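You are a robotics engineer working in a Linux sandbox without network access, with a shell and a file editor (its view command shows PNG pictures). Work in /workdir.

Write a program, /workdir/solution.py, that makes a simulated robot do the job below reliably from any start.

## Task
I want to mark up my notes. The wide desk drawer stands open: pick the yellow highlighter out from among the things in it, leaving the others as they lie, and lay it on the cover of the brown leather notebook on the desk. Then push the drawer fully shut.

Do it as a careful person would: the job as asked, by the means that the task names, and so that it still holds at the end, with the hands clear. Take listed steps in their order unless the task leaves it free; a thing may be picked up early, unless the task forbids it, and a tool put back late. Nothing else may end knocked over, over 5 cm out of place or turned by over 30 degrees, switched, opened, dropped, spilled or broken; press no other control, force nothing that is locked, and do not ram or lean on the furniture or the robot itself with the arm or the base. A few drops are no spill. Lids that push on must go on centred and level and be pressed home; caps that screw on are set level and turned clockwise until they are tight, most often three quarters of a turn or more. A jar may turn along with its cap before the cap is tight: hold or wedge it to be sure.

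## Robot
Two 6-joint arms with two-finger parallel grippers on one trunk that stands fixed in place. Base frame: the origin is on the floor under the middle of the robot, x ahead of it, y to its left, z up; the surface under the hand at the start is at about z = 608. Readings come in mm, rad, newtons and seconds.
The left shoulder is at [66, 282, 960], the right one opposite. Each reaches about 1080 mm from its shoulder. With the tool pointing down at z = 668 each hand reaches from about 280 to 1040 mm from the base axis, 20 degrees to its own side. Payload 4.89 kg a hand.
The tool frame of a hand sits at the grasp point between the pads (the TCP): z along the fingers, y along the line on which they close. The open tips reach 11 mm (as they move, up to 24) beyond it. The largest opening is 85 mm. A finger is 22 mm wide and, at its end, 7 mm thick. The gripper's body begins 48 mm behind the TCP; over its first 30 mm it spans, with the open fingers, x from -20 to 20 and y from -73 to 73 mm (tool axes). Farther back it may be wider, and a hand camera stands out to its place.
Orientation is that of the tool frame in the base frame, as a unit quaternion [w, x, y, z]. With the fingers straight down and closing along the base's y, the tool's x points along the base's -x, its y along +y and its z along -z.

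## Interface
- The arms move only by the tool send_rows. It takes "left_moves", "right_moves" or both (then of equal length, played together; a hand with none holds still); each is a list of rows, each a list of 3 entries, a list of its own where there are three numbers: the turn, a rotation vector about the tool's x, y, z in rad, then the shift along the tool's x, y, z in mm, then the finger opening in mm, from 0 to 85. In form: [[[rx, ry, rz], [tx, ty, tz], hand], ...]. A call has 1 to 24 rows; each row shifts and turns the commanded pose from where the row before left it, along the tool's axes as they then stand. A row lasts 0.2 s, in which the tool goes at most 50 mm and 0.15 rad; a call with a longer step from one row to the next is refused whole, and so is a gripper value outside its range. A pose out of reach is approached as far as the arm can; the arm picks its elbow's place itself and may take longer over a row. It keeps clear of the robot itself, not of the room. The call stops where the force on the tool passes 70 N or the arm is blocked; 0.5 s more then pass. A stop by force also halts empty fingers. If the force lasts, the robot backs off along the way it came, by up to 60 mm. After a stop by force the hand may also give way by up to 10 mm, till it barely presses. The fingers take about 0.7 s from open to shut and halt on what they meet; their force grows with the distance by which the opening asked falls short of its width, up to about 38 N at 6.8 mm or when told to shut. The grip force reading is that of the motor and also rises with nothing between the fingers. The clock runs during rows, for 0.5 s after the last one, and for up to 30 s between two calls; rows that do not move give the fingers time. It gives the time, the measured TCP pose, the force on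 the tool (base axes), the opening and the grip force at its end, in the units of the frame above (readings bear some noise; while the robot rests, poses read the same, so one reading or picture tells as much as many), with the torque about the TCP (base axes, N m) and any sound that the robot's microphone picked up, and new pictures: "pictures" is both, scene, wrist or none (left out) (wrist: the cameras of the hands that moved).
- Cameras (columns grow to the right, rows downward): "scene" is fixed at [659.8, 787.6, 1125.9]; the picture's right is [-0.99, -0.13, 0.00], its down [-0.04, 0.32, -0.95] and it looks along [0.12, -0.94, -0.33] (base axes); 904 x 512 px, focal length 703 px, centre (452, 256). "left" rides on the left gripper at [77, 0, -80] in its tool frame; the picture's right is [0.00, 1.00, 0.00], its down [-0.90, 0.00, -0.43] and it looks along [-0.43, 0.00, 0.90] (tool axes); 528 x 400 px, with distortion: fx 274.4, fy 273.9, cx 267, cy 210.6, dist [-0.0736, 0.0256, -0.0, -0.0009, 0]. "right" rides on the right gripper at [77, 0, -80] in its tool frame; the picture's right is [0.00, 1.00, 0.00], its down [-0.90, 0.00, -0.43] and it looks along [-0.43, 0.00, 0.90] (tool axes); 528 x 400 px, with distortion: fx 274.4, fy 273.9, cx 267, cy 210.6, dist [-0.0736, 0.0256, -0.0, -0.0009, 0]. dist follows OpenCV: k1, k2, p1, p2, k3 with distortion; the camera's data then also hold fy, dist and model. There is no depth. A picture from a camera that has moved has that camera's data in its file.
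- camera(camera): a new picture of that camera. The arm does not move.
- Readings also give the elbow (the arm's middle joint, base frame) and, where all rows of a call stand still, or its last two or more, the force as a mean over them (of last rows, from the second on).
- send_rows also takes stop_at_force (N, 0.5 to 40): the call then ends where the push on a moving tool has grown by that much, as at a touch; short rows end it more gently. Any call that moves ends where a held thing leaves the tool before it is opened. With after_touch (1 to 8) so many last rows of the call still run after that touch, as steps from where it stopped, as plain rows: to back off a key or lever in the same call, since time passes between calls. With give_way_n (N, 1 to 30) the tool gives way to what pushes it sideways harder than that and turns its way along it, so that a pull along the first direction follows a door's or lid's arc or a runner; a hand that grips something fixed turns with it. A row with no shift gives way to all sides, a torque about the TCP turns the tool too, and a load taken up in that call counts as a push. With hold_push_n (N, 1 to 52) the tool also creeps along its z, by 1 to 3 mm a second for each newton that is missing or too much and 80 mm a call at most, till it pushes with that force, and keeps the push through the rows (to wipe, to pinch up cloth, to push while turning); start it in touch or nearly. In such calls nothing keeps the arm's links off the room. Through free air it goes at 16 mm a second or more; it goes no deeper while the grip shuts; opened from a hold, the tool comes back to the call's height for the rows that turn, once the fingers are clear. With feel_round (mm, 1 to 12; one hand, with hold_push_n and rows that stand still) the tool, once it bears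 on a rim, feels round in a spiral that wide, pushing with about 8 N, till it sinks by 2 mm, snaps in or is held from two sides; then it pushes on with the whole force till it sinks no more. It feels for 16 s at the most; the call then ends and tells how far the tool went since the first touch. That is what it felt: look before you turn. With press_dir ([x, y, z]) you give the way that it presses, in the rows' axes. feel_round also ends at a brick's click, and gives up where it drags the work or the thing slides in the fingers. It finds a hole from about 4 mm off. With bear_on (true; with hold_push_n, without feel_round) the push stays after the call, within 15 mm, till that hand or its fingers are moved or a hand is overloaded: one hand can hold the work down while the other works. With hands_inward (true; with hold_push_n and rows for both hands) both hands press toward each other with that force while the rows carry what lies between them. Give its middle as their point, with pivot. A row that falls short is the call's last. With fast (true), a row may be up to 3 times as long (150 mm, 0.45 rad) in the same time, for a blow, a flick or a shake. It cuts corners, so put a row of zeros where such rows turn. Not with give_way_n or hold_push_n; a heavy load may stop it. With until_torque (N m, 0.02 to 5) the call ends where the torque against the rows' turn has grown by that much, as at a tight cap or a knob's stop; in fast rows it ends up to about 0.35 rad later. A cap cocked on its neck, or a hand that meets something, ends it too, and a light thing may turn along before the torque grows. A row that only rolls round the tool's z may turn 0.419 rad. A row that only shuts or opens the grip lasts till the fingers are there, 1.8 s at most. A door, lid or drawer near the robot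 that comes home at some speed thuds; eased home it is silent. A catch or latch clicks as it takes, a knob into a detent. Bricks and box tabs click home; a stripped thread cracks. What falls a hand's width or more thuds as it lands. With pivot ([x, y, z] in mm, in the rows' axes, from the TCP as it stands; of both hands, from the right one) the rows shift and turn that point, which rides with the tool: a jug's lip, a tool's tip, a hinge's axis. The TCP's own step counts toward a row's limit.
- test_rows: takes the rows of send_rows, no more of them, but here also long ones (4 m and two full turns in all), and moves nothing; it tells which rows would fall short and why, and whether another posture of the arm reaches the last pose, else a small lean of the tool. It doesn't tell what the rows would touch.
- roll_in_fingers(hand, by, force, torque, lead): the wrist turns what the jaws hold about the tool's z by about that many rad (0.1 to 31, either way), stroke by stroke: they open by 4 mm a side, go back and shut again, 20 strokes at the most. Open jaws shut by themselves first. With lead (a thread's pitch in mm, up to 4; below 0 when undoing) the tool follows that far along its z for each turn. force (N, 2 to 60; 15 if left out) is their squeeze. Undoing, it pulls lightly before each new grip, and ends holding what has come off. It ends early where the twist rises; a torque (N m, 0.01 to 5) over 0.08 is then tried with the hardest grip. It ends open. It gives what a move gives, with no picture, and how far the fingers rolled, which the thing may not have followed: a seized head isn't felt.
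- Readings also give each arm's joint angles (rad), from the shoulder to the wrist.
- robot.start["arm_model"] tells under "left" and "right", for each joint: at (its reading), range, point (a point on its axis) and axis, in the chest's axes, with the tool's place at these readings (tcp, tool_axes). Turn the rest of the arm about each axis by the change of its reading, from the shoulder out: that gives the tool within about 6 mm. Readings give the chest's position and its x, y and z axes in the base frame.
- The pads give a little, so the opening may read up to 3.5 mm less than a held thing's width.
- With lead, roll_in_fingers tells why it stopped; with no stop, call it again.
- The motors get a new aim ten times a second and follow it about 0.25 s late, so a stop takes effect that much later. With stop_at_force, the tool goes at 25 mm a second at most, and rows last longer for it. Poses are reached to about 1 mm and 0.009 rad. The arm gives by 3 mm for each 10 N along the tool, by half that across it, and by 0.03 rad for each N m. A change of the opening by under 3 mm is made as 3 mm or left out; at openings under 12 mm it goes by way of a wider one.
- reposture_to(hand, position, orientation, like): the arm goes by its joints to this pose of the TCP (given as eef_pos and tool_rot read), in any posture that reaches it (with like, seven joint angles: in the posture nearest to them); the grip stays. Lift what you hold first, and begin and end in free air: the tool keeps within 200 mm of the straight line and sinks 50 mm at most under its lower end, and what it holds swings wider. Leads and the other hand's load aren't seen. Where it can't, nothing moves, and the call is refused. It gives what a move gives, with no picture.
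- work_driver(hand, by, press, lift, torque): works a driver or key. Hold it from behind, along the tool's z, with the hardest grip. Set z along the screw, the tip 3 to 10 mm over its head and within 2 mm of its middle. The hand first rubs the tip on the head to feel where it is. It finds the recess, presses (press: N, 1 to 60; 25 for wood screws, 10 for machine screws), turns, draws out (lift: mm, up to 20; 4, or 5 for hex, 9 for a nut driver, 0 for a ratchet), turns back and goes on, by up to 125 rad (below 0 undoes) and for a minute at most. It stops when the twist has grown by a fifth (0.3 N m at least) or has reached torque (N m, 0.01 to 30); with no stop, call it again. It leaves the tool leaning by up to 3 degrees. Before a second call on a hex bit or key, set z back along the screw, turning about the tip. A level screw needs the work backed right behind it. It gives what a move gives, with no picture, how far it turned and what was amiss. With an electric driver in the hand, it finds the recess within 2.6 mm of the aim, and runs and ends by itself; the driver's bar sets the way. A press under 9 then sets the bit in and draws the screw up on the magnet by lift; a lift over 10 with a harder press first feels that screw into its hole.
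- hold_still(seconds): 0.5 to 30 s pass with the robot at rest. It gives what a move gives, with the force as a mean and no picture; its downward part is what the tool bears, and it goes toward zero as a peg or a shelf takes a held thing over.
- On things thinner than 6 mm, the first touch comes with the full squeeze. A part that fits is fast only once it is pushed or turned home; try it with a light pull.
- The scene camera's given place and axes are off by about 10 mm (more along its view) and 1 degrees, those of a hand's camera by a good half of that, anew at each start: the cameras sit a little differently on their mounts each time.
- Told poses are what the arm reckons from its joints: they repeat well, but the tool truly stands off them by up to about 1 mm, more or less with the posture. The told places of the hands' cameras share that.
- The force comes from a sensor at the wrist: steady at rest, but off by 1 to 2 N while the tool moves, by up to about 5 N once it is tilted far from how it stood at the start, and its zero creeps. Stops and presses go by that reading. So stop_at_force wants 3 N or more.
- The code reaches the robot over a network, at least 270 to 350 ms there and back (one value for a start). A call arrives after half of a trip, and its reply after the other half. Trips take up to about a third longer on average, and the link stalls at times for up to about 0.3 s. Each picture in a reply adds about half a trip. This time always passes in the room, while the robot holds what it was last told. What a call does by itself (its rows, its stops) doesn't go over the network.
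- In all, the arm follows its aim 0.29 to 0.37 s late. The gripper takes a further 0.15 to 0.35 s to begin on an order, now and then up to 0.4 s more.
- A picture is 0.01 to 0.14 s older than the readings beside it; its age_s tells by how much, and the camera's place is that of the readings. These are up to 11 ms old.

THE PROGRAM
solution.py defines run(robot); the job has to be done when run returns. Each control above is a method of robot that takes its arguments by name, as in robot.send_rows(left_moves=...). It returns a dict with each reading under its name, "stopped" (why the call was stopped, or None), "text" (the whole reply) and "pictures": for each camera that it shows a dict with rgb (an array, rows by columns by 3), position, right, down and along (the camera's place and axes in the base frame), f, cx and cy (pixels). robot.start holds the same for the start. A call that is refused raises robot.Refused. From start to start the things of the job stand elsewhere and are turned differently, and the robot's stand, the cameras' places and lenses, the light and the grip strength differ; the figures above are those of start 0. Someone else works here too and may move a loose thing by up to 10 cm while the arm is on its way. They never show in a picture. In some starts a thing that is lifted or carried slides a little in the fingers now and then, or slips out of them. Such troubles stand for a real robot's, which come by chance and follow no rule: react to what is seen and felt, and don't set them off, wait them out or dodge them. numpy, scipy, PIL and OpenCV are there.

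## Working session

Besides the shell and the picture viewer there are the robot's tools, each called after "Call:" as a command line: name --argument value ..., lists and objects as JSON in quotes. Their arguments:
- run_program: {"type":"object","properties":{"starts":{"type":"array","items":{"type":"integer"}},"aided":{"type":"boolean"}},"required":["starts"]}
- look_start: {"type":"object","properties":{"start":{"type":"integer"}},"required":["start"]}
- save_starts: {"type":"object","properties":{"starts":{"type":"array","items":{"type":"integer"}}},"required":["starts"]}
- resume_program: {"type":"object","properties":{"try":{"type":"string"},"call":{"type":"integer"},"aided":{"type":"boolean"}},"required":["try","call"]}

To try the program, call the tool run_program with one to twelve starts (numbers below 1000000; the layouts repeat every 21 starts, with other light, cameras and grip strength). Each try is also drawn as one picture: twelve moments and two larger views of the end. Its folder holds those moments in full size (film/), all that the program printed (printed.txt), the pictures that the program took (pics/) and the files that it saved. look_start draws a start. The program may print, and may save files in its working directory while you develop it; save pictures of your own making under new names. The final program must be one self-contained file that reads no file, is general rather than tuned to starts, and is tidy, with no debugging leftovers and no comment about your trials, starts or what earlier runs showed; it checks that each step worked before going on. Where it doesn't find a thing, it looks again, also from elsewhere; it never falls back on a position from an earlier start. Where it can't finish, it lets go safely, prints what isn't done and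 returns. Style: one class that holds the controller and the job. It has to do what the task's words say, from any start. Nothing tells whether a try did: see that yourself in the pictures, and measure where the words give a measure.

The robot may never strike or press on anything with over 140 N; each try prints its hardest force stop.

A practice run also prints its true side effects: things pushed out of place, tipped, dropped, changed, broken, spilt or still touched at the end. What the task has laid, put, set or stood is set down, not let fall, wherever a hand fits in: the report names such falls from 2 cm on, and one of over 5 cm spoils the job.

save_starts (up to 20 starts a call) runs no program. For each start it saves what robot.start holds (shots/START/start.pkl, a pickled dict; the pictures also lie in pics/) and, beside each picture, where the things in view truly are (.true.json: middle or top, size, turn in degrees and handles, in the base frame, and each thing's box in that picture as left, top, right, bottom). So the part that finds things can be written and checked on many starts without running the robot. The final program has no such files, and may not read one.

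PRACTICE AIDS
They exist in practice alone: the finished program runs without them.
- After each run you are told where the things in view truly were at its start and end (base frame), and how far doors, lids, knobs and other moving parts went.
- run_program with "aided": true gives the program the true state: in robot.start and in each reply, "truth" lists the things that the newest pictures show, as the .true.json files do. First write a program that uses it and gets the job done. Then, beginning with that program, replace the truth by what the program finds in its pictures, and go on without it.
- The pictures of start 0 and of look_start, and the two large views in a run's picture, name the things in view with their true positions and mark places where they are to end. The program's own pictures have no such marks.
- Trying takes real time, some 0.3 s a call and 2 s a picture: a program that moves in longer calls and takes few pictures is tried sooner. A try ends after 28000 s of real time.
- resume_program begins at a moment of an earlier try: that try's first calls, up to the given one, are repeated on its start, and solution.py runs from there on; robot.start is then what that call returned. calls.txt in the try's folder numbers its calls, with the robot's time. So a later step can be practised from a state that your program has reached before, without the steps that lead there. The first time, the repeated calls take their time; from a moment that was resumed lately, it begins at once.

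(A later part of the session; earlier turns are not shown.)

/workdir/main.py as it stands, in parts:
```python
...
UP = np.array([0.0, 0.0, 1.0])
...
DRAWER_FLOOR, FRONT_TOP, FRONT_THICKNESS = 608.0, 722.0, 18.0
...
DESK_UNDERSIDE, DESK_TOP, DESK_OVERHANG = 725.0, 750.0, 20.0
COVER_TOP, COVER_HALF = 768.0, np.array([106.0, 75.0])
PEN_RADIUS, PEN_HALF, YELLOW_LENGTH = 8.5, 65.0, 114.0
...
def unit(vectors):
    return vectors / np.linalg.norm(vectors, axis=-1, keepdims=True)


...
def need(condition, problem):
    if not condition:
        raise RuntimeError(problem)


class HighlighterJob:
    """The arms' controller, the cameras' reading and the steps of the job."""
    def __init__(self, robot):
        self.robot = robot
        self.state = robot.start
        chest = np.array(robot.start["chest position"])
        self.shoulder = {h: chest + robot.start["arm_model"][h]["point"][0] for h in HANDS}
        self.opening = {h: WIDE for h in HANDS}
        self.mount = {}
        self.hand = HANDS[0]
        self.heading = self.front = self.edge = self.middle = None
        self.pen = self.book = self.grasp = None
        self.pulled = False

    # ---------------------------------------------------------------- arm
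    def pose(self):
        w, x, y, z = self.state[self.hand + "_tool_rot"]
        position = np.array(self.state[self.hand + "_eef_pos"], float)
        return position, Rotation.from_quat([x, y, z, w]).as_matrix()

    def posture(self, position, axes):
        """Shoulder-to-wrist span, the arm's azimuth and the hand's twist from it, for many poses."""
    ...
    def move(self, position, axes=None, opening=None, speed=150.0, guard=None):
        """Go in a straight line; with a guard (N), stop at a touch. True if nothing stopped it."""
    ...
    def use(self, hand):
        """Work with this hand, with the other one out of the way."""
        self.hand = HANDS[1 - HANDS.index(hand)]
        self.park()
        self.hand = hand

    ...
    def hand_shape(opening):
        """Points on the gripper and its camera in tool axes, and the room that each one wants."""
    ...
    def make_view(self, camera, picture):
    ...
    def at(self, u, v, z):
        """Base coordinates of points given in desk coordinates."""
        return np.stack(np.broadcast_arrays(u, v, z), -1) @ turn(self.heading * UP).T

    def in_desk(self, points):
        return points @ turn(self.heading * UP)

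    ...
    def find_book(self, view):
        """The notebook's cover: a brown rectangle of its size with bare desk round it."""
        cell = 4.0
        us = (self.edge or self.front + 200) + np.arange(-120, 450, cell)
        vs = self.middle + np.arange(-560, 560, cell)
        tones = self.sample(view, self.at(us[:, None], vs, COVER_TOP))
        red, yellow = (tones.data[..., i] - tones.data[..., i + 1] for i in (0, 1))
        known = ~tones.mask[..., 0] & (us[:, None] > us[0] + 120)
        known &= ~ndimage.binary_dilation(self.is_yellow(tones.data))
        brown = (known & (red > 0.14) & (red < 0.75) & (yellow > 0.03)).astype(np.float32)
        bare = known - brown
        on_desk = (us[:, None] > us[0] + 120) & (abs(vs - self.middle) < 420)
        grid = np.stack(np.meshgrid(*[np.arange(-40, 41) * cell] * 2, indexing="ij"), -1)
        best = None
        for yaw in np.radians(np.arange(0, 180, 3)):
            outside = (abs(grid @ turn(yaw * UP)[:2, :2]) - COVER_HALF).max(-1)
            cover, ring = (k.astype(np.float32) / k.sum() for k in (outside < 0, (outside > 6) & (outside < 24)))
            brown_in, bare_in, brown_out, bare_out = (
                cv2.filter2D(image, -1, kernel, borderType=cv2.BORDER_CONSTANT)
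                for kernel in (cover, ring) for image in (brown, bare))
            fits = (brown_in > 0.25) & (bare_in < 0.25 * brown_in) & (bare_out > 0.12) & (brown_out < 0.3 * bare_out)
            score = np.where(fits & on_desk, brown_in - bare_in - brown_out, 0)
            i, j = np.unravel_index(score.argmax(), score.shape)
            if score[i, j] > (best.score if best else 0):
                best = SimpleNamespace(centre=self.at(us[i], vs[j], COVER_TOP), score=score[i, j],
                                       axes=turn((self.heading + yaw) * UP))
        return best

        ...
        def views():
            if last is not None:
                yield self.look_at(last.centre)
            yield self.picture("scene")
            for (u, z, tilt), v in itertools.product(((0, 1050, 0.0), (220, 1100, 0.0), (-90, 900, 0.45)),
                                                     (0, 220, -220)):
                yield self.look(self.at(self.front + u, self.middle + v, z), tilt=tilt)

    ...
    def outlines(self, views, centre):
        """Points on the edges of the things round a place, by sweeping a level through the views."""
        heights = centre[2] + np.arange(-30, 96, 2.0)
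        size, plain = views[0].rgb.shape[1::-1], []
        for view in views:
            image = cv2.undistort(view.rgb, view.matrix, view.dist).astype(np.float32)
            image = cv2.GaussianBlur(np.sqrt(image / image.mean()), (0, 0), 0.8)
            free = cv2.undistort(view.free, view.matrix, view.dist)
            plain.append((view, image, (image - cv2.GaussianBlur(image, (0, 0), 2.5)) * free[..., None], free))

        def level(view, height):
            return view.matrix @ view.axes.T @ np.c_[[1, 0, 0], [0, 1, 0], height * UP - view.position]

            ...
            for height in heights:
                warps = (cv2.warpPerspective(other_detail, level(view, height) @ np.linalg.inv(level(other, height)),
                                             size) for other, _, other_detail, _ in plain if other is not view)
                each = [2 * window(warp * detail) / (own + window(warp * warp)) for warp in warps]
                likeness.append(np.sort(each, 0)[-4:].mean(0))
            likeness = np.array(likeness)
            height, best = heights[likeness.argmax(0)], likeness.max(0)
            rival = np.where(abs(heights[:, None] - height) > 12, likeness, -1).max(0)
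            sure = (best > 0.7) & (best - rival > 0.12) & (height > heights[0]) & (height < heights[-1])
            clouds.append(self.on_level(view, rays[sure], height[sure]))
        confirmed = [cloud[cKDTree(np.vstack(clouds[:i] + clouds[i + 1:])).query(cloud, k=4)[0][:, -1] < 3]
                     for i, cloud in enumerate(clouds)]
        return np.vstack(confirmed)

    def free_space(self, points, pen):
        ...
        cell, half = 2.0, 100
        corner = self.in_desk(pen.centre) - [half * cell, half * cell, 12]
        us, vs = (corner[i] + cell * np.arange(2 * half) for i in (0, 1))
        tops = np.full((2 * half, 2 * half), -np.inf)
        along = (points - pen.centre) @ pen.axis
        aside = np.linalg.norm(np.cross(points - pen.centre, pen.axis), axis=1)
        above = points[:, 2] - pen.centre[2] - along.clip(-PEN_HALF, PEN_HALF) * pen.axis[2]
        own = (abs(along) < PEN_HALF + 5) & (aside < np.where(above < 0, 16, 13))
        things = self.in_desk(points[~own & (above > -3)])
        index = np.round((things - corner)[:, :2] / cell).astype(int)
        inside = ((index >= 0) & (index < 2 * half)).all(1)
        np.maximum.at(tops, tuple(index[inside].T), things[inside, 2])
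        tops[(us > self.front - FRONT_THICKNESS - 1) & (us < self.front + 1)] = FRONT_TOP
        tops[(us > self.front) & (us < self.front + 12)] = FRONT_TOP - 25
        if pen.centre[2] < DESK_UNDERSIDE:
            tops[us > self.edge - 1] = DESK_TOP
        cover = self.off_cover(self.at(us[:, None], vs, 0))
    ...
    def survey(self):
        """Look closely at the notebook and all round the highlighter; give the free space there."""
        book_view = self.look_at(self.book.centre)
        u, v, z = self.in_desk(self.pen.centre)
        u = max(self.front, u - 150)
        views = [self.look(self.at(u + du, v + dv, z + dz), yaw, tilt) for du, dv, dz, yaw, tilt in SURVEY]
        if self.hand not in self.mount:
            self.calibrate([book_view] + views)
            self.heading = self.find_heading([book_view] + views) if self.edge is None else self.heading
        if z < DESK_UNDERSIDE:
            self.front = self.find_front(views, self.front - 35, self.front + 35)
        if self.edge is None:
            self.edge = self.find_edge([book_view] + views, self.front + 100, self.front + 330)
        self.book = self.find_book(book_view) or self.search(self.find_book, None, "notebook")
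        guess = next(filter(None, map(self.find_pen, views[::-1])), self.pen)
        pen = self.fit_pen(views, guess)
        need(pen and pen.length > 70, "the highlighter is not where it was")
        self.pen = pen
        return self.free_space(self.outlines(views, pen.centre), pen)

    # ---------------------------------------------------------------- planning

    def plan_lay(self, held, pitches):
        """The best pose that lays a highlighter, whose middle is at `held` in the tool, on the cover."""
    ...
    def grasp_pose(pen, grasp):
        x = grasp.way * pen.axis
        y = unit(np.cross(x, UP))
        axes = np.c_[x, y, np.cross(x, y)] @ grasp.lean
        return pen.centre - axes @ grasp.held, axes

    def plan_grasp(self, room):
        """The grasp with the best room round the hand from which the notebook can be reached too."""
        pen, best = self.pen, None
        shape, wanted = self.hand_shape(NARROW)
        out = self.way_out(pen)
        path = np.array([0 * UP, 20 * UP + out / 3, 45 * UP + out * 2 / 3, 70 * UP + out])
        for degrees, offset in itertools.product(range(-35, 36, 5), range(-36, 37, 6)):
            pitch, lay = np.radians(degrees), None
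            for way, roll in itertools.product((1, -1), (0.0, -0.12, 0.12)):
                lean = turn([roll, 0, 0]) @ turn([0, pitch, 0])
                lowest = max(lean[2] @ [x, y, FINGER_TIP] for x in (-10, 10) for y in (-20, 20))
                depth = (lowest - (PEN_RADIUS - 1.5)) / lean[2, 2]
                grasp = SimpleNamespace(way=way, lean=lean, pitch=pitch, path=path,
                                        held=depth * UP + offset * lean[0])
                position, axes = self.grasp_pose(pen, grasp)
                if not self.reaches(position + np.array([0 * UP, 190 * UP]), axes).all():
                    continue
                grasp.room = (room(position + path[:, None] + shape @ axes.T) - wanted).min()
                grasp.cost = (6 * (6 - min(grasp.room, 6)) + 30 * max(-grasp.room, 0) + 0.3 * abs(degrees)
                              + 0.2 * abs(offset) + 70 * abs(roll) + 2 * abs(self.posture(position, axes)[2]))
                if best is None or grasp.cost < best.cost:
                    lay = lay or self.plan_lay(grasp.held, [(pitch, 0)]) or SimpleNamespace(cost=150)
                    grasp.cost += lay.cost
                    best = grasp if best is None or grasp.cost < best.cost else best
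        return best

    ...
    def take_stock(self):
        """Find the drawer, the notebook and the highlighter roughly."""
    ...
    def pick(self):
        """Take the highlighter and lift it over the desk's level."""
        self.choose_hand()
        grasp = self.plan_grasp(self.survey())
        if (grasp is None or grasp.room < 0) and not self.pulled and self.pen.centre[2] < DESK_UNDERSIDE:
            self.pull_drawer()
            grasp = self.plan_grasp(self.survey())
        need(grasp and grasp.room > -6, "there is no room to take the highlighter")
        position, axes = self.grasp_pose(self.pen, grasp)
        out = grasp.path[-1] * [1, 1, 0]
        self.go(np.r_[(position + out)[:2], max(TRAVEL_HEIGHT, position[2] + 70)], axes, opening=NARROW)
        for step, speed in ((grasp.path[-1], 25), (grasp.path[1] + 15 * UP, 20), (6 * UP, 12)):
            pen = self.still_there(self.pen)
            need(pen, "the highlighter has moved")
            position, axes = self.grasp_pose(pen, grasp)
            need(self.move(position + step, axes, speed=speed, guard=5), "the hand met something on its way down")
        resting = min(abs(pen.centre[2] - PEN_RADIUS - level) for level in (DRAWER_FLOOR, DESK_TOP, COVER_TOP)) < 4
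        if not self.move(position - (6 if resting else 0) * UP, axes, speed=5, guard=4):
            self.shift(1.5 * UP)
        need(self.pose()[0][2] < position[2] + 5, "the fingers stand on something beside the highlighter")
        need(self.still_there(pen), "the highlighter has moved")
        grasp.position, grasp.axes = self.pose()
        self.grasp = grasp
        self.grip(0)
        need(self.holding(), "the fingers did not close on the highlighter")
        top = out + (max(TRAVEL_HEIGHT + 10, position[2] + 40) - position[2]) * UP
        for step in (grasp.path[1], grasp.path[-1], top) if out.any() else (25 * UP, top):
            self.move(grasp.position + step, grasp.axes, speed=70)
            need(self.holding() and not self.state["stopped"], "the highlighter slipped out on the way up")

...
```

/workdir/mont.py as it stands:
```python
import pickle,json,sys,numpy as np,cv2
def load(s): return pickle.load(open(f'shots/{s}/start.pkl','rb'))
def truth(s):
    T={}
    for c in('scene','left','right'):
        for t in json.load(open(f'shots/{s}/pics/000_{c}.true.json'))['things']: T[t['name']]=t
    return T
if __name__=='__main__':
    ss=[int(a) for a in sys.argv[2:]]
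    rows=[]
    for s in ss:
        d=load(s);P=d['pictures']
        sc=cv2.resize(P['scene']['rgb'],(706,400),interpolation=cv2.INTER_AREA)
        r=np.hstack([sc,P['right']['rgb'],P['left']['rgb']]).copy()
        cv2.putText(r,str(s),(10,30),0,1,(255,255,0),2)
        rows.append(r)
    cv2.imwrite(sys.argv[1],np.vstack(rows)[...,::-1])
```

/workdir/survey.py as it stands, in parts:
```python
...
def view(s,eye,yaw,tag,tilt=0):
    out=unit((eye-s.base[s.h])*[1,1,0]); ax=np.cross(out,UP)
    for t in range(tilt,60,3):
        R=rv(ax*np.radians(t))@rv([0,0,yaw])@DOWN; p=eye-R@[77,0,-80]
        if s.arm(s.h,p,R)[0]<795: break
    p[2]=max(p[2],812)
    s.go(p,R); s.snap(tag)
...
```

```bash
cd /workdir && python3 - <<'EOF'
s=open('main.py').read()
s=s.replace("(self.edge or self.front + 200) + np.arange(-120, 450, cell)","(self.edge or self.front + 160) + np.arange(-120, 480, cell)")
s=s.replace("on_desk = (us[:, None] > us[0] + 120) &","on_desk = (us[:, None] > us[0] + 130) &")
open('main.py','w').write(s)
EOF
cat > off3.py <<'EOF'
import main,pickle,glob,time,sys,numpy as np,cv2
from types import SimpleNamespace as NS
from mont import load,truth
np.set_printoptions(precision=1,suppress=True,linewidth=200)
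for s in [int(a) for a in sys.argv[1:]] or (0,1,3,5,6,8,9,11):
    d=load(s);T=truth(s); j=main.HighlighterJob(NS(start=d)); j.choose_hand=lambda:None; j.search=lambda *a:None
    j.take_stock()
    L=pickle.load(open(f'runs/004_start{s}/log.pkl','rb')); j.hand=L[0][1]
    # twist check
    tw=[]
    for x in L:
        j.state=x[3]; sp,az,t=j.posture(*j.pose()); tw.append((round(float(t),2),x[3][j.hand+'_joint angles'][6]))
    it=iter(L[1:])
    def look(*a,**k):
        x=next(it); j.state=x[3]; return j.make_view(x[1],x[2])
    j.look=look
    if j.book is None: j.book=NS(centre=np.array(T['leather notebook']['centre']))
    t=time.time(); room=j.survey(); t1=time.time()
    h=j.in_desk(np.array(T['wide desk drawer']['handles'][0]))
    print(s,j.hand,'heading %.2f front %.1f edge %.1f'%(np.degrees(j.heading),j.front-h[0]-50,j.edge-h[0]-272),'book',j.book.centre-T['leather notebook']['centre'],'%.2f'%j.book.score,'pen',j.pen.centre-T['highlighter']['centre'],'len %.0f'%j.pen.length,j.pen.axis*100,'t %.1f'%(t1-t))
    g=j.plan_grasp(room)
    print('    grasp',None if g is None else (g.way,round(np.degrees(g.pitch)),g.lean[2].round(2).tolist(),g.held,round(g.room,1),round(g.cost),g.path[-1]),'t %.1f'%(time.time()-t1), tw[2:6])
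EOF
python3 off3.py
```

```text
0 left heading 0.00 front 0.3 edge -3.7 book [-3.8  1.6 10. ] 0.68 pen [ 5.6  1.9 -3.8] len 112 [-98.9 -15.1   0.4] t 9.0
    grasp (-1, 25, [-0.42, 0.12, 0.9], array([ 5.4,  0. , 25.4]), np.float64(1.4), 61, array([ 0.,  0., 70.])) t 0.6 [(0.43, 0.428), (0.37, 0.374), (-0.29, -0.29), (0.28, 0.283)]
1 right heading -45.00 front 1.4 edge -1.6 book [-1.5  0.3 10. ] 0.97 pen [ 6.1 -3.  -2.2] len 114 [-80.6  59.2   1.3] t 7.3
    grasp (1, 20, [-0.34, 0.0, 0.94], array([-16.9,   0. ,  13.3]), np.float64(-0.1), 48, array([ 0.,  0., 70.])) t 0.4 [(-0.47, 0.471), (-0.4, 0.396), (-1.07, 1.066), (-0.4, 0.396)]
3 left heading 44.80 front -2.0 edge -2.0 book [-2.6  1.8 10. ] 0.99 pen [ 1.9 -2.7  0.2] len 113 [-68.1  73.2  -1.2] t 7.5
    grasp (1, 0, [0.0, 0.0, 1.0], array([ 0. ,  0. , 16.3]), np.float64(-6.0), 255, array([ 0.,  0., 70.])) t 0.6 [(0.16, 0.162), (0.21, 0.208), (-0.51, -0.511), (0.06, 0.059)]
5 left heading 0.20 front -1.3 edge -3.3 book [-3.5 -1.4 10. ] 0.94 pen [ 7.2 -0.2 -2.8] len 111 [-99.9  -1.7  -3. ] t 7.9
    grasp (1, -25, [0.42, 0.12, 0.9], array([16.3,  0. , 15.2]), np.float64(-0.4), 73, array([-44. ,  -0.2,  70. ])) t 0.4 [(0.49, 0.492), (0.42, 0.419), (-0.23, -0.234), (0.32, 0.318)]
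6 right heading 0.00 front 0.6 edge -2.4 book [-1.4  5.1 10. ] 0.95 pen [ 6.5  0.7 -3.5] len 113 [-99.  -14.1  -0.1] t 8.6
    grasp (1, 20, [-0.34, 0.0, 0.94], array([-16.9,   0. ,  13.3]), np.float64(0.4), 48, array([ 0.,  0., 70.])) t 0.5 [(-0.49, 0.49), (-0.42, 0.421), (-1.07, 1.066), (-0.42, 0.419)]
8 left heading 0.00 front -0.2 edge -2.2 book [-3.2  0.  10. ] 0.96 pen [ 4.4  0.5 -0.9] len 113 [-99.9  -3.3  -2.1] t 8.8
    grasp (1, 25, [-0.42, -0.12, 0.9], array([-27.2,   0. ,  10.2]), np.float64(0.2), 62, array([ 0.,  0., 70.])) t 0.6 [(0.42, 0.422), (0.36, 0.36), (-0.31, -0.309), (0.26, 0.26)]
9 left heading 0.00 front -2.0 edge -4.0 book [ 2.   0.6 10. ] 0.72 pen [-2.   0.  -3.3] len 120 [-99.9  -4.1   3.1] t 8.1
    grasp (1, -35, [0.57, 0.0, 0.82], array([14.7,  0. , 11.4]), np.float64(0.9), 52, array([-36.,  -0.,  70.])) t 0.4 [(0.43, 0.429), (0.38, 0.377), (-0.28, -0.284), (0.28, 0.281)]
11 left heading 45.00 front -1.6 edge -4.6 book [-0.9  0.2 10. ] 0.95 pen [ 2.2  4.5 -4.1] len 113 [59.7 80.2  0.2] t 7.9
    grasp (-1, -10, [0.17, 0.0, 0.98], array([35.5,  0. , 11.7]), np.float64(-0.1), 51, array([ 0.,  0., 70.])) t 0.6 [(0.34, 0.344), (0.34, 0.335), (-0.39, -0.384), (0.17, 0.171)]
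```

```bash
cd /workdir && sed -n 1,200p aided.py | tail -62; cat > off4.py <<'EOF'
import main,pickle,glob,time,sys,numpy as np,cv2
from types import SimpleNamespace as NS
from mont import load,truth
import matplotlib; matplotlib.use('Agg'); import matplotlib.pyplot as plt
EOF
python3 off4.py
```

```text
        r=s.r.camera(camera=c); s.log.append((tag,c,r['pictures'][c],{k:v for k,v in s.now.items() if k!='pictures'},r.get('truth')))
        for t in r.get('truth',[]): s.T[t['name']]=t
    def look(s,target,eye,yaw,tag):
        eye=np.array(eye,float); side=np.array([-np.sin(yaw),np.cos(yaw),0])
        for _ in range(40):
            d=unit(target-eye); y=unit(side-d*(side@d)); 
            R=np.c_[np.cross(y,d),y,d]@rv([0,np.radians(10),0])
            p=eye-R@[77,0,-80]
            if s.arm(s.h,p,R)[0]<795: break
            eye+=10*unit((s.base[s.h]-eye)*[1,1,0])
        p[2]=max(p[2],815)
        s.go(p,R); s.snap(tag)
def run(robot):
    s=J(robot); s.T={t['name']:t for t in robot.start['truth']}; T=s.T
    try:
        D=T['wide desk drawer']; U=unit(-np.array(D['axis'])); V=np.cross(UP,U); H=np.array(D['handles'][0]); psi=np.arctan2(U[1],U[0])
        O=H*[1,1,0]+50*U
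        nb=np.array(T['leather notebook']['centre'])
        s.h='left' if nb[1]>0 else 'right'; o='right' if nb[1]>0 else 'left'
        sg=np.sign(s.base[o][1])
        s.go([430,sg*560,1100],DOWN,h=o)
        pen=np.array(T['highlighter']['centre'])
        s.look(O+170*U+650*UP,O+20*U+1120*UP,psi,'over')
        s.look(nb,nb-120*U+290*UP,psi,'nb')
        pen=np.array(T['highlighter']['centre']); v=(pen-O)@V
        for du,dv,z,yaw in((120,0,900,0),(60,70,900,35),(0,0,920,0),(60,-70,900,-35),(60,0,890,0)):
            s.look(pen,O+du*U+(v+dv)*V+z*UP,psi+np.radians(yaw),'close')
        s.snap('scene','scene')
        if FULL:
            pen=np.array(T['highlighter']['centre']); yaw=np.radians(T['highlighter']['yaw']); yaw=psi+(yaw-psi+np.pi/2)%np.pi-np.pi/2
            d=np.array([np.cos(yaw),np.sin(yaw),0]); R=rv([0,0,yaw])@DOWN
            g=pen+15*d; g[2]=608+24
            s.go(g+190*UP,R,28); s.snap('pre0')
            s.go(g+60*UP,R,speed=80); s.snap('pre1')
            s.go(g+6*UP,R,speed=25,stop_at_force=4); s.snap('pre2')
            s.go(g-6*UP,R,speed=5,stop_at_force=4)
            s.go(s.pose(s.h)[0]+2*UP,R); s.snap('down')
            s.go(s.pose(s.h)[0],R,0); s.snap('grip')
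            s.go(g+180*UP,R,speed=80); s.snap('lift')
            nb=np.array(T['leather notebook']['centre']); q=nb+15*d; q[2]=768+24
            while s.arm(s.h,q,R)[0]>805: q+=3*unit((s.base[s.h]-q)*[1,1,0])
            s.go(q+30*UP,R,speed=100); s.snap('above')
            s.go(q+6*UP,R,speed=25,stop_at_force=4)
            s.go(q-8*UP,R,speed=5,stop_at_force=5); s.snap('set')
            s.go(s.pose(s.h)[0],R,30); s.snap('open')
            s.go(q+60*UP,R,85,speed=50); s.snap('up'); print(T['highlighter'])
            R=rv(-V*np.radians(55))@rv([0,0,psi])@DOWN
            c=O-18*U+688*UP-R@[-11,0,24]
            s.go(c-60*U+170*UP,R,0); s.snap('p0')
            s.go(c-60*U,R); s.snap('p1')
            s.go(c+10*U,R,speed=15,stop_at_force=4)
            for k in range(1,6):
                s.go(c+48*k*U,R,speed=40); s.snap('push'); print(T['wide desk drawer']['now'])
            for k in range(243,275,3):
                s.go(c+k*U,R,speed=10)
                if abs(np.array(s.now[s.h+'_contact_force'])@U)>40: break
            s.snap('shut'); print(T['wide desk drawer']['now'])
            s.go(c+160*U,R); s.snap('back'); print(T['wide desk drawer']['now'])
            s.go(c+160*U+170*UP,R)
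            s.look(O+222*U+722*UP,O+100*U+950*UP,psi,'end')
    finally:
        pickle.dump(s.log,open('log.pkl','wb'))Traceback (most recent call last):
  File "/workdir/off4.py", line 4, in <module>
    import matplotlib; matplotlib.use('Agg'); import matplotlib.pyplot as plt
    ^^^^^^^^^^^^^^^^^
ModuleNotFoundError: No module named 'matplotlib'
```

```bash
cd /workdir && cat > off4.py <<'EOF'
import main,pickle,glob,time,sys,numpy as np,cv2
from types import SimpleNamespace as NS
from mont import load,truth
np.set_printoptions(precision=1,suppress=True,linewidth=200)
def draw(j,cloud,room,g,view):
    pen=j.pen; x=pen.axis*np.sign(pen.axis@j.at(1,0,0)); y=main.unit(np.cross(main.UP,x)); A=np.c_[x,y,np.cross(x,y)]
    P=(cloud-pen.centre)@A
    S=2
    top=np.zeros((480,480,3),np.uint8); sec=np.zeros((240,480,3),np.uint8)
    col=cv2.applyColorMap(np.clip((P[:,2]+12)*2.8,0,255).astype(np.uint8)[:,None],cv2.COLORMAP_JET)[:,0]
    for p,c in zip(P,col):
        cv2.circle(top,(int(240+S*p[1]),int(240+S*p[0])),1,c.tolist(),-1)
        if abs(p[0])<70: cv2.circle(sec,(int(240+S*p[1]),int(210-S*p[2])),1,c.tolist(),-1)
    shape,w=j.hand_shape(main.NARROW); pos,ax=j.grasp_pose(pen,g)
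    Q=pos+shape@ax.T; r=(room(Q[None]+g.path[:,None])-w); k=np.unravel_index(r.argmin(),r.shape); print('   worst',k[0],shape[k[1]],(Q[k[1]]+g.path[k[0]]-pen.centre)@A)
    for p,rr in zip((Q-pen.centre)@A,r.min(0)):
        c=(255,255,255) if rr>3 else (255,0,255)
        if p[2]<60 or rr<3: cv2.circle(top,(int(240+S*p[1]),int(240+S*p[0])),1,c,-1)
        cv2.circle(sec,(int(240+S*p[1]),int(210-S*p[2])),1,c,-1)
    return np.vstack([top,sec,cv2.resize(view.rgb[...,::-1],(480,364))])
if __name__=='__main__':
  ims=[]
  for s in [int(a) for a in sys.argv[1:]]:
    d=load(s);T=truth(s); j=main.HighlighterJob(NS(start=d)); j.choose_hand=lambda:None; j.search=lambda *a:None
    j.take_stock()
    L=pickle.load(open(f'runs/004_start{s}/log.pkl','rb')); j.hand=L[0][1]
    it=iter(L[1:]); K={}
    def look(*a,**k):
        x=next(it); j.state=x[3]; K['v']=j.make_view(x[1],x[2]); return K['v']
    j.look=look
    fs=j.free_space
    def free(p,pen): K['c']=p; return fs(p,pen)
    j.free_space=free
    if j.book is None: j.book=NS(centre=np.array(T['leather notebook']['centre']))
    room=j.survey(); g=j.plan_grasp(room); print(s,g.way,np.degrees(g.pitch),g.held,g.room,j.mount)
    ims.append(draw(j,K['c'],room,g,K['v']))
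  cv2.imwrite('m0.png',np.hstack(ims))
EOF
python3 off4.py 0 1 5 8
```

```text
0 -1 25.0 [ 5.4  0.  25.4] 1.368130515837437 {'left': array([-2.5, -4.2, 13.9, -0. , -0. , -0. ])}
   worst 0 [-11.  -13.   15.5] [-19.1  12.7   3.5]
1 1 20.0 [-16.9   0.   13.3] -0.0698225188507916 {'right': array([ 0.7,  0.7,  0.7,  0. ,  0. , -0. ])}
   worst 0 [ -7.5 -26.5  17.1] [-10.1 -26.5  -0.4]
5 1 -25.0 [16.3  0.  15.2] -0.40961834700777855 {'left': array([ 3.7, -4.1, -5. , -0. ,  0. , -0. ])}
   worst 0 [ 3.7 13.  23.1] [14.8 12.7 -3.4]
8 1 25.0 [-27.2   0.   10.2] 0.20504556631335658 {'left': array([-0.5, -8.1, 12. ,  0. , -0. ,  0. ])}
   worst 0 [-11.  -20.   15.5] [-16.9 -20.1  -0.4]
```

View /workdir/m0.png

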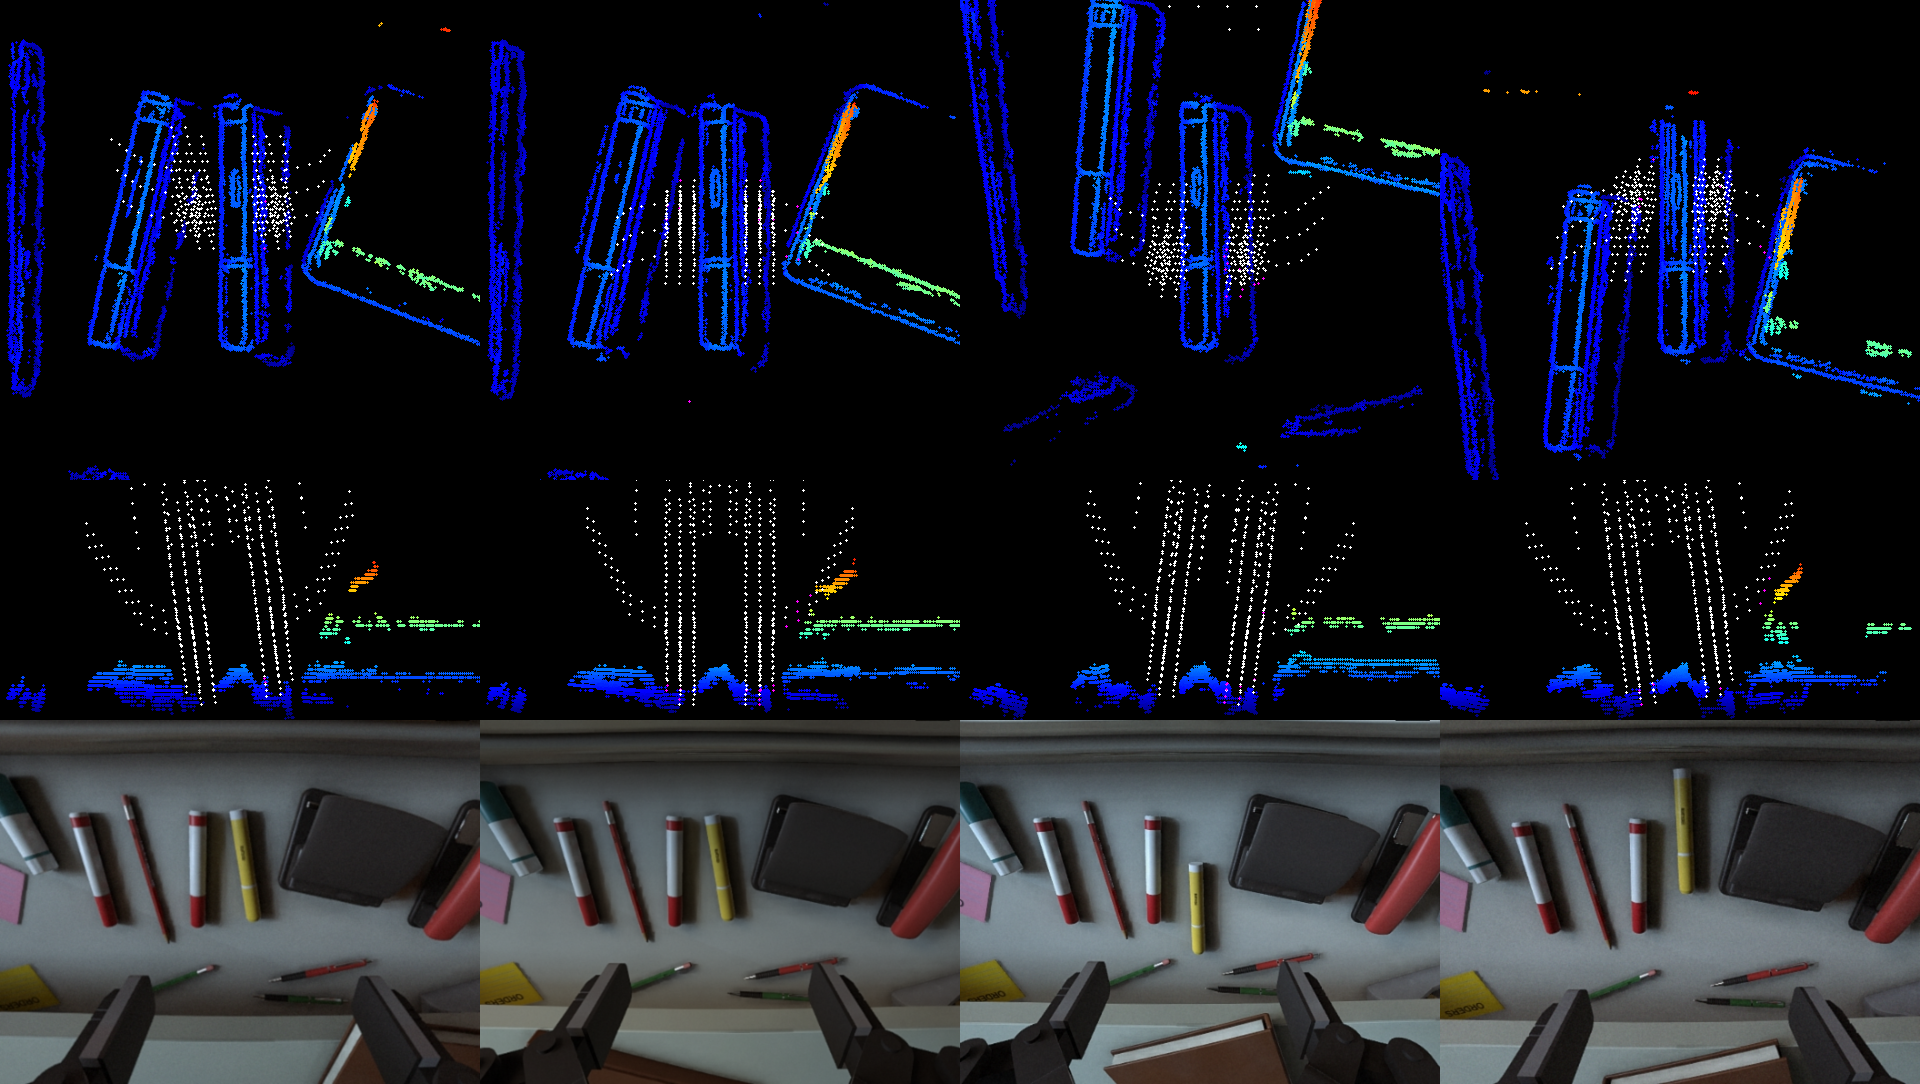

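```bash
cd /workdir && python3 - <<'EOF'
s=open('main.py').read()
s=s.replace('''            sure = (best > 0.7) & (best - rival > 0.12) & (height > heights[0]) & (height < heights[-1])
''','''            sure = (best > 0.7) & (best - rival > 0.12) & (height > heights[0]) & (height < heights[-1])
            red = cv2.GaussianBlur(np.log(image[..., 0] + 0.1) - np.log(image[..., 1] + 0.1), (0, 0), 1)
            coloured = cv2.morphologyEx(red, cv2.MORPH_GRADIENT, np.ones((5, 5)))[rows, columns] > 0.07
            sure &= coloured | (height > centre[2] + 3)
''')
s=s.replace('''        """Points on the edges of the things round a place, by sweeping a level through the views."""''','''        """Points on the edges of the things round a place, by sweeping a level through the views.

        Low edges without a change of colour are shadows and are left out.
        """''')
s=s.replace('''        need(pen and pen.length > 70, "the highlighter is not where it was")
        self.pen = pen
''','''        need(pen and pen.length > 70, "the highlighter is not where it was")
        level = min((DRAWER_FLOOR, DESK_TOP, COVER_TOP), key=lambda z: abs(z + PEN_RADIUS - pen.centre[2]))
        self.lies_flat = -8 < pen.centre[2] - PEN_RADIUS - level < 3 and abs(pen.axis[2]) < 0.08
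        if self.lies_flat:
            pen.centre[2], pen.axis = level + PEN_RADIUS, unit(pen.axis * [1, 1, 0])
        self.pen = pen
''')
s=s.replace('''        resting = min(abs(pen.centre[2] - PEN_RADIUS - level) for level in (DRAWER_FLOOR, DESK_TOP, COVER_TOP)) < 4
        if not self.move(position - (6 if resting else 0) * UP''','''        if not self.move(position - (6 if self.lies_flat else 0) * UP''')
s=s.replace("        self.pulled = False\n","        self.pulled = self.lies_flat = False\n")
s=s.replace("things = self.in_desk(points[~own & (above > -3)])","things = self.in_desk(points[~own & (above > -5)])")
open('main.py','w').write(s)
EOF
python3 off4.py 0 3 5 8
```

```text
0 -1 29.999999999999996 [-5.2  0.  20.7] 6.51107369056596 {'left': array([-2.5, -4.2, 13.9, -0. , -0. , -0. ])}
   worst 0 [-14.  -51.1 -39. ] [-37.5  45.1  53.1]
3 1 0.0 [ 0.   0.  16.3] -6.0 {'left': array([  3.8,  -1.2, -13.3,  -0. ,  -0. ,   0. ])}
   worst 0 [ -18.   42. -103.] [-18.  -42.  119.3]
5 1 -25.0 [ 0.   0.  20.2] 11.844134966624072 {'left': array([ 3.7, -4.1, -5. , -0. ,  0. , -0. ])}
   worst 2 [  99.    22.  -106.7] [-172.7   22.4  118.2]
8 1 20.0 [ 5.6  0.  24.1] 6.5131986107531965 {'left': array([-0.5, -8.1, 12. ,  0. , -0. ,  0. ])}
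   worst 0 [ 14.   45.  -25.9] [ 9.2 38.7 54.8]
```

View /workdir/m0.png

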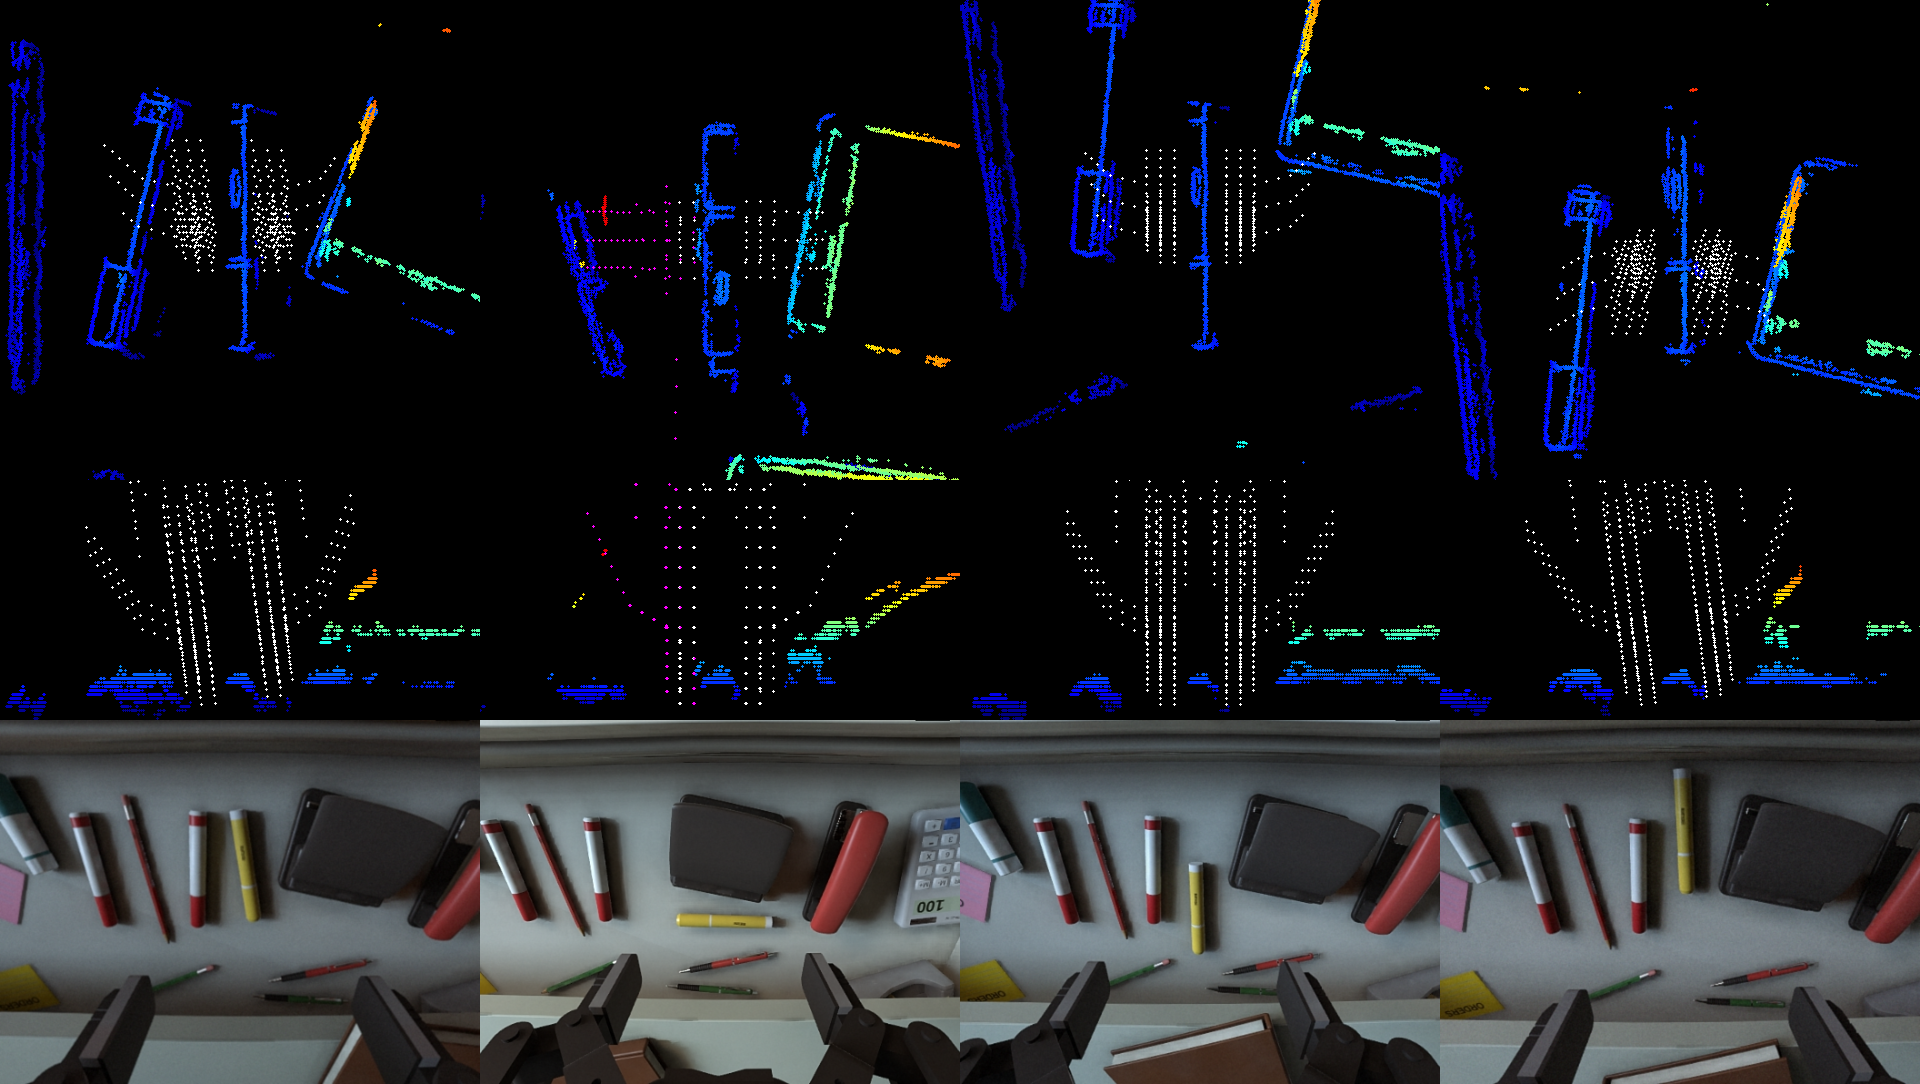

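```bash
cd /workdir && python3 - <<'EOF'
s=open('main.py').read()
a=s.index("            red = cv2.GaussianBlur(np.log(image[..., 0]")
b=s.index("            clouds.append(")
s=s[:a]+'''            red, green = np.log(image[..., 0] + 0.1), np.log(image[..., 1] + 0.1)
            hue, shade = (cv2.morphologyEx(tone, cv2.MORPH_GRADIENT, np.ones((5, 5)))[rows, columns]
                          for tone in (cv2.blur(red - green, (3, 3)), green))
            sure &= (hue > 0.07) | (shade > 0.5) | (height > centre[2] + 3)
'''+s[b:]
s=s.replace("Low edges without a change of colour are shadows and are left out.","Low, faint edges without a change of hue are shadows and are left out.")
s=s.replace("6 * (6 - min(grasp.room, 6))","6 * (4 - min(grasp.room, 4))")
open('main.py','w').write(s)
EOF
python3 off4.py 0 1 6 11
cat > dbg.py <<'EOF'


import pickle, traceback, time
np.set_printoptions(precision=1, suppress=True, linewidth=220)
class Rec:
    def __init__(s, r): s.r=r; s.start=r.start; s.Refused=r.Refused; s.log=[('start',None,r.start)]
    def __getattr__(s, n):
        def f(**k):
            x=getattr(s.r,n)(**k); s.log.append((n,k,x))
            if x.get('stopped'):
                h='left' if 'left_moves' in k else 'right'
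                print('   #%d stop'%(len(s.log)-1), x['stopped'][:60], x[h+'_eef_pos'], x[h+'_contact_force'])
            return x
        return f
class Dbg(HighlighterJob):
    def say(s,*a): print('#%d t%.0f'%(len(s.robot.log)-1,s.state['t']),s.hand[0],*a)
    def survey(s):
        r=super().survey(); s.say('survey head %.1f front %.0f edge %.0f book'%(np.degrees(s.heading),s.front,s.edge),s.book.centre,'pen',s.pen.centre,'len %.0f'%s.pen.length,s.lies_flat); return r
    def plan_grasp(s,room):
        g=super().plan_grasp(room); s.say('grasp',g and (g.way,g.lean[2].round(2).tolist(),g.held,'room %.1f cost %.0f'%(g.room,g.cost),g.path[-1])); return g
    def grip(s,o):
        super().grip(o); s.say('grip',o,s.state[s.hand+'_opening'],s.pose()[0])
    def check_hold(s):
        v=super().check_hold(); s.say('held',s.grasp.held); return v
    def let_go(s):
        s.say('let_go'); super().let_go()
    def pull_drawer(s):
        super().pull_drawer(); s.say('pulled front %.0f'%s.front)
    def shut_drawer(s):
        super().shut_drawer(); s.say('shut front-edge %.0f'%(s.front-s.edge))
def run(robot):
    r=Rec(robot)
    try: Dbg(r).run()
    finally: pickle.dump(r.log,open('log.pkl','wb'))
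EOF
cat main.py dbg.py > solution.py
```

```text
0 -1 29.999999999999996 [-5.2  0.  20.7] 6.51107369056596 {'left': array([-2.5, -4.2, 13.9, -0. , -0. , -0. ])}
   worst 0 [-14.  -51.1 -39. ] [-37.5  45.1  53.1]
1 1 14.999999999999998 [-11.6   0.   15.6] 4.568477762275226 {'right': array([ 0.7,  0.7,  0.7,  0. ,  0. , -0. ])}
   worst 0 [ 14.   45.  -25.9] [-14.   45.   46.7]
6 1 10.0 [ 0.  0. 18.] 4.502317051463258 {'right': array([ 1.2,  0.6,  1.5, -0. , -0. , -0. ])}
   worst 0 [ 14.   39.  -22.5] [-6.8 39.  42.3]
11 -1 0.0 [18.   0.  16.3] 4.486805292574299 {'left': array([ 2.6, -1.7, -3.3,  0. , -0. ,  0. ])}
   worst 0 [ 7.5 26.5 17.1] [10.5 26.5 -0.8]
```

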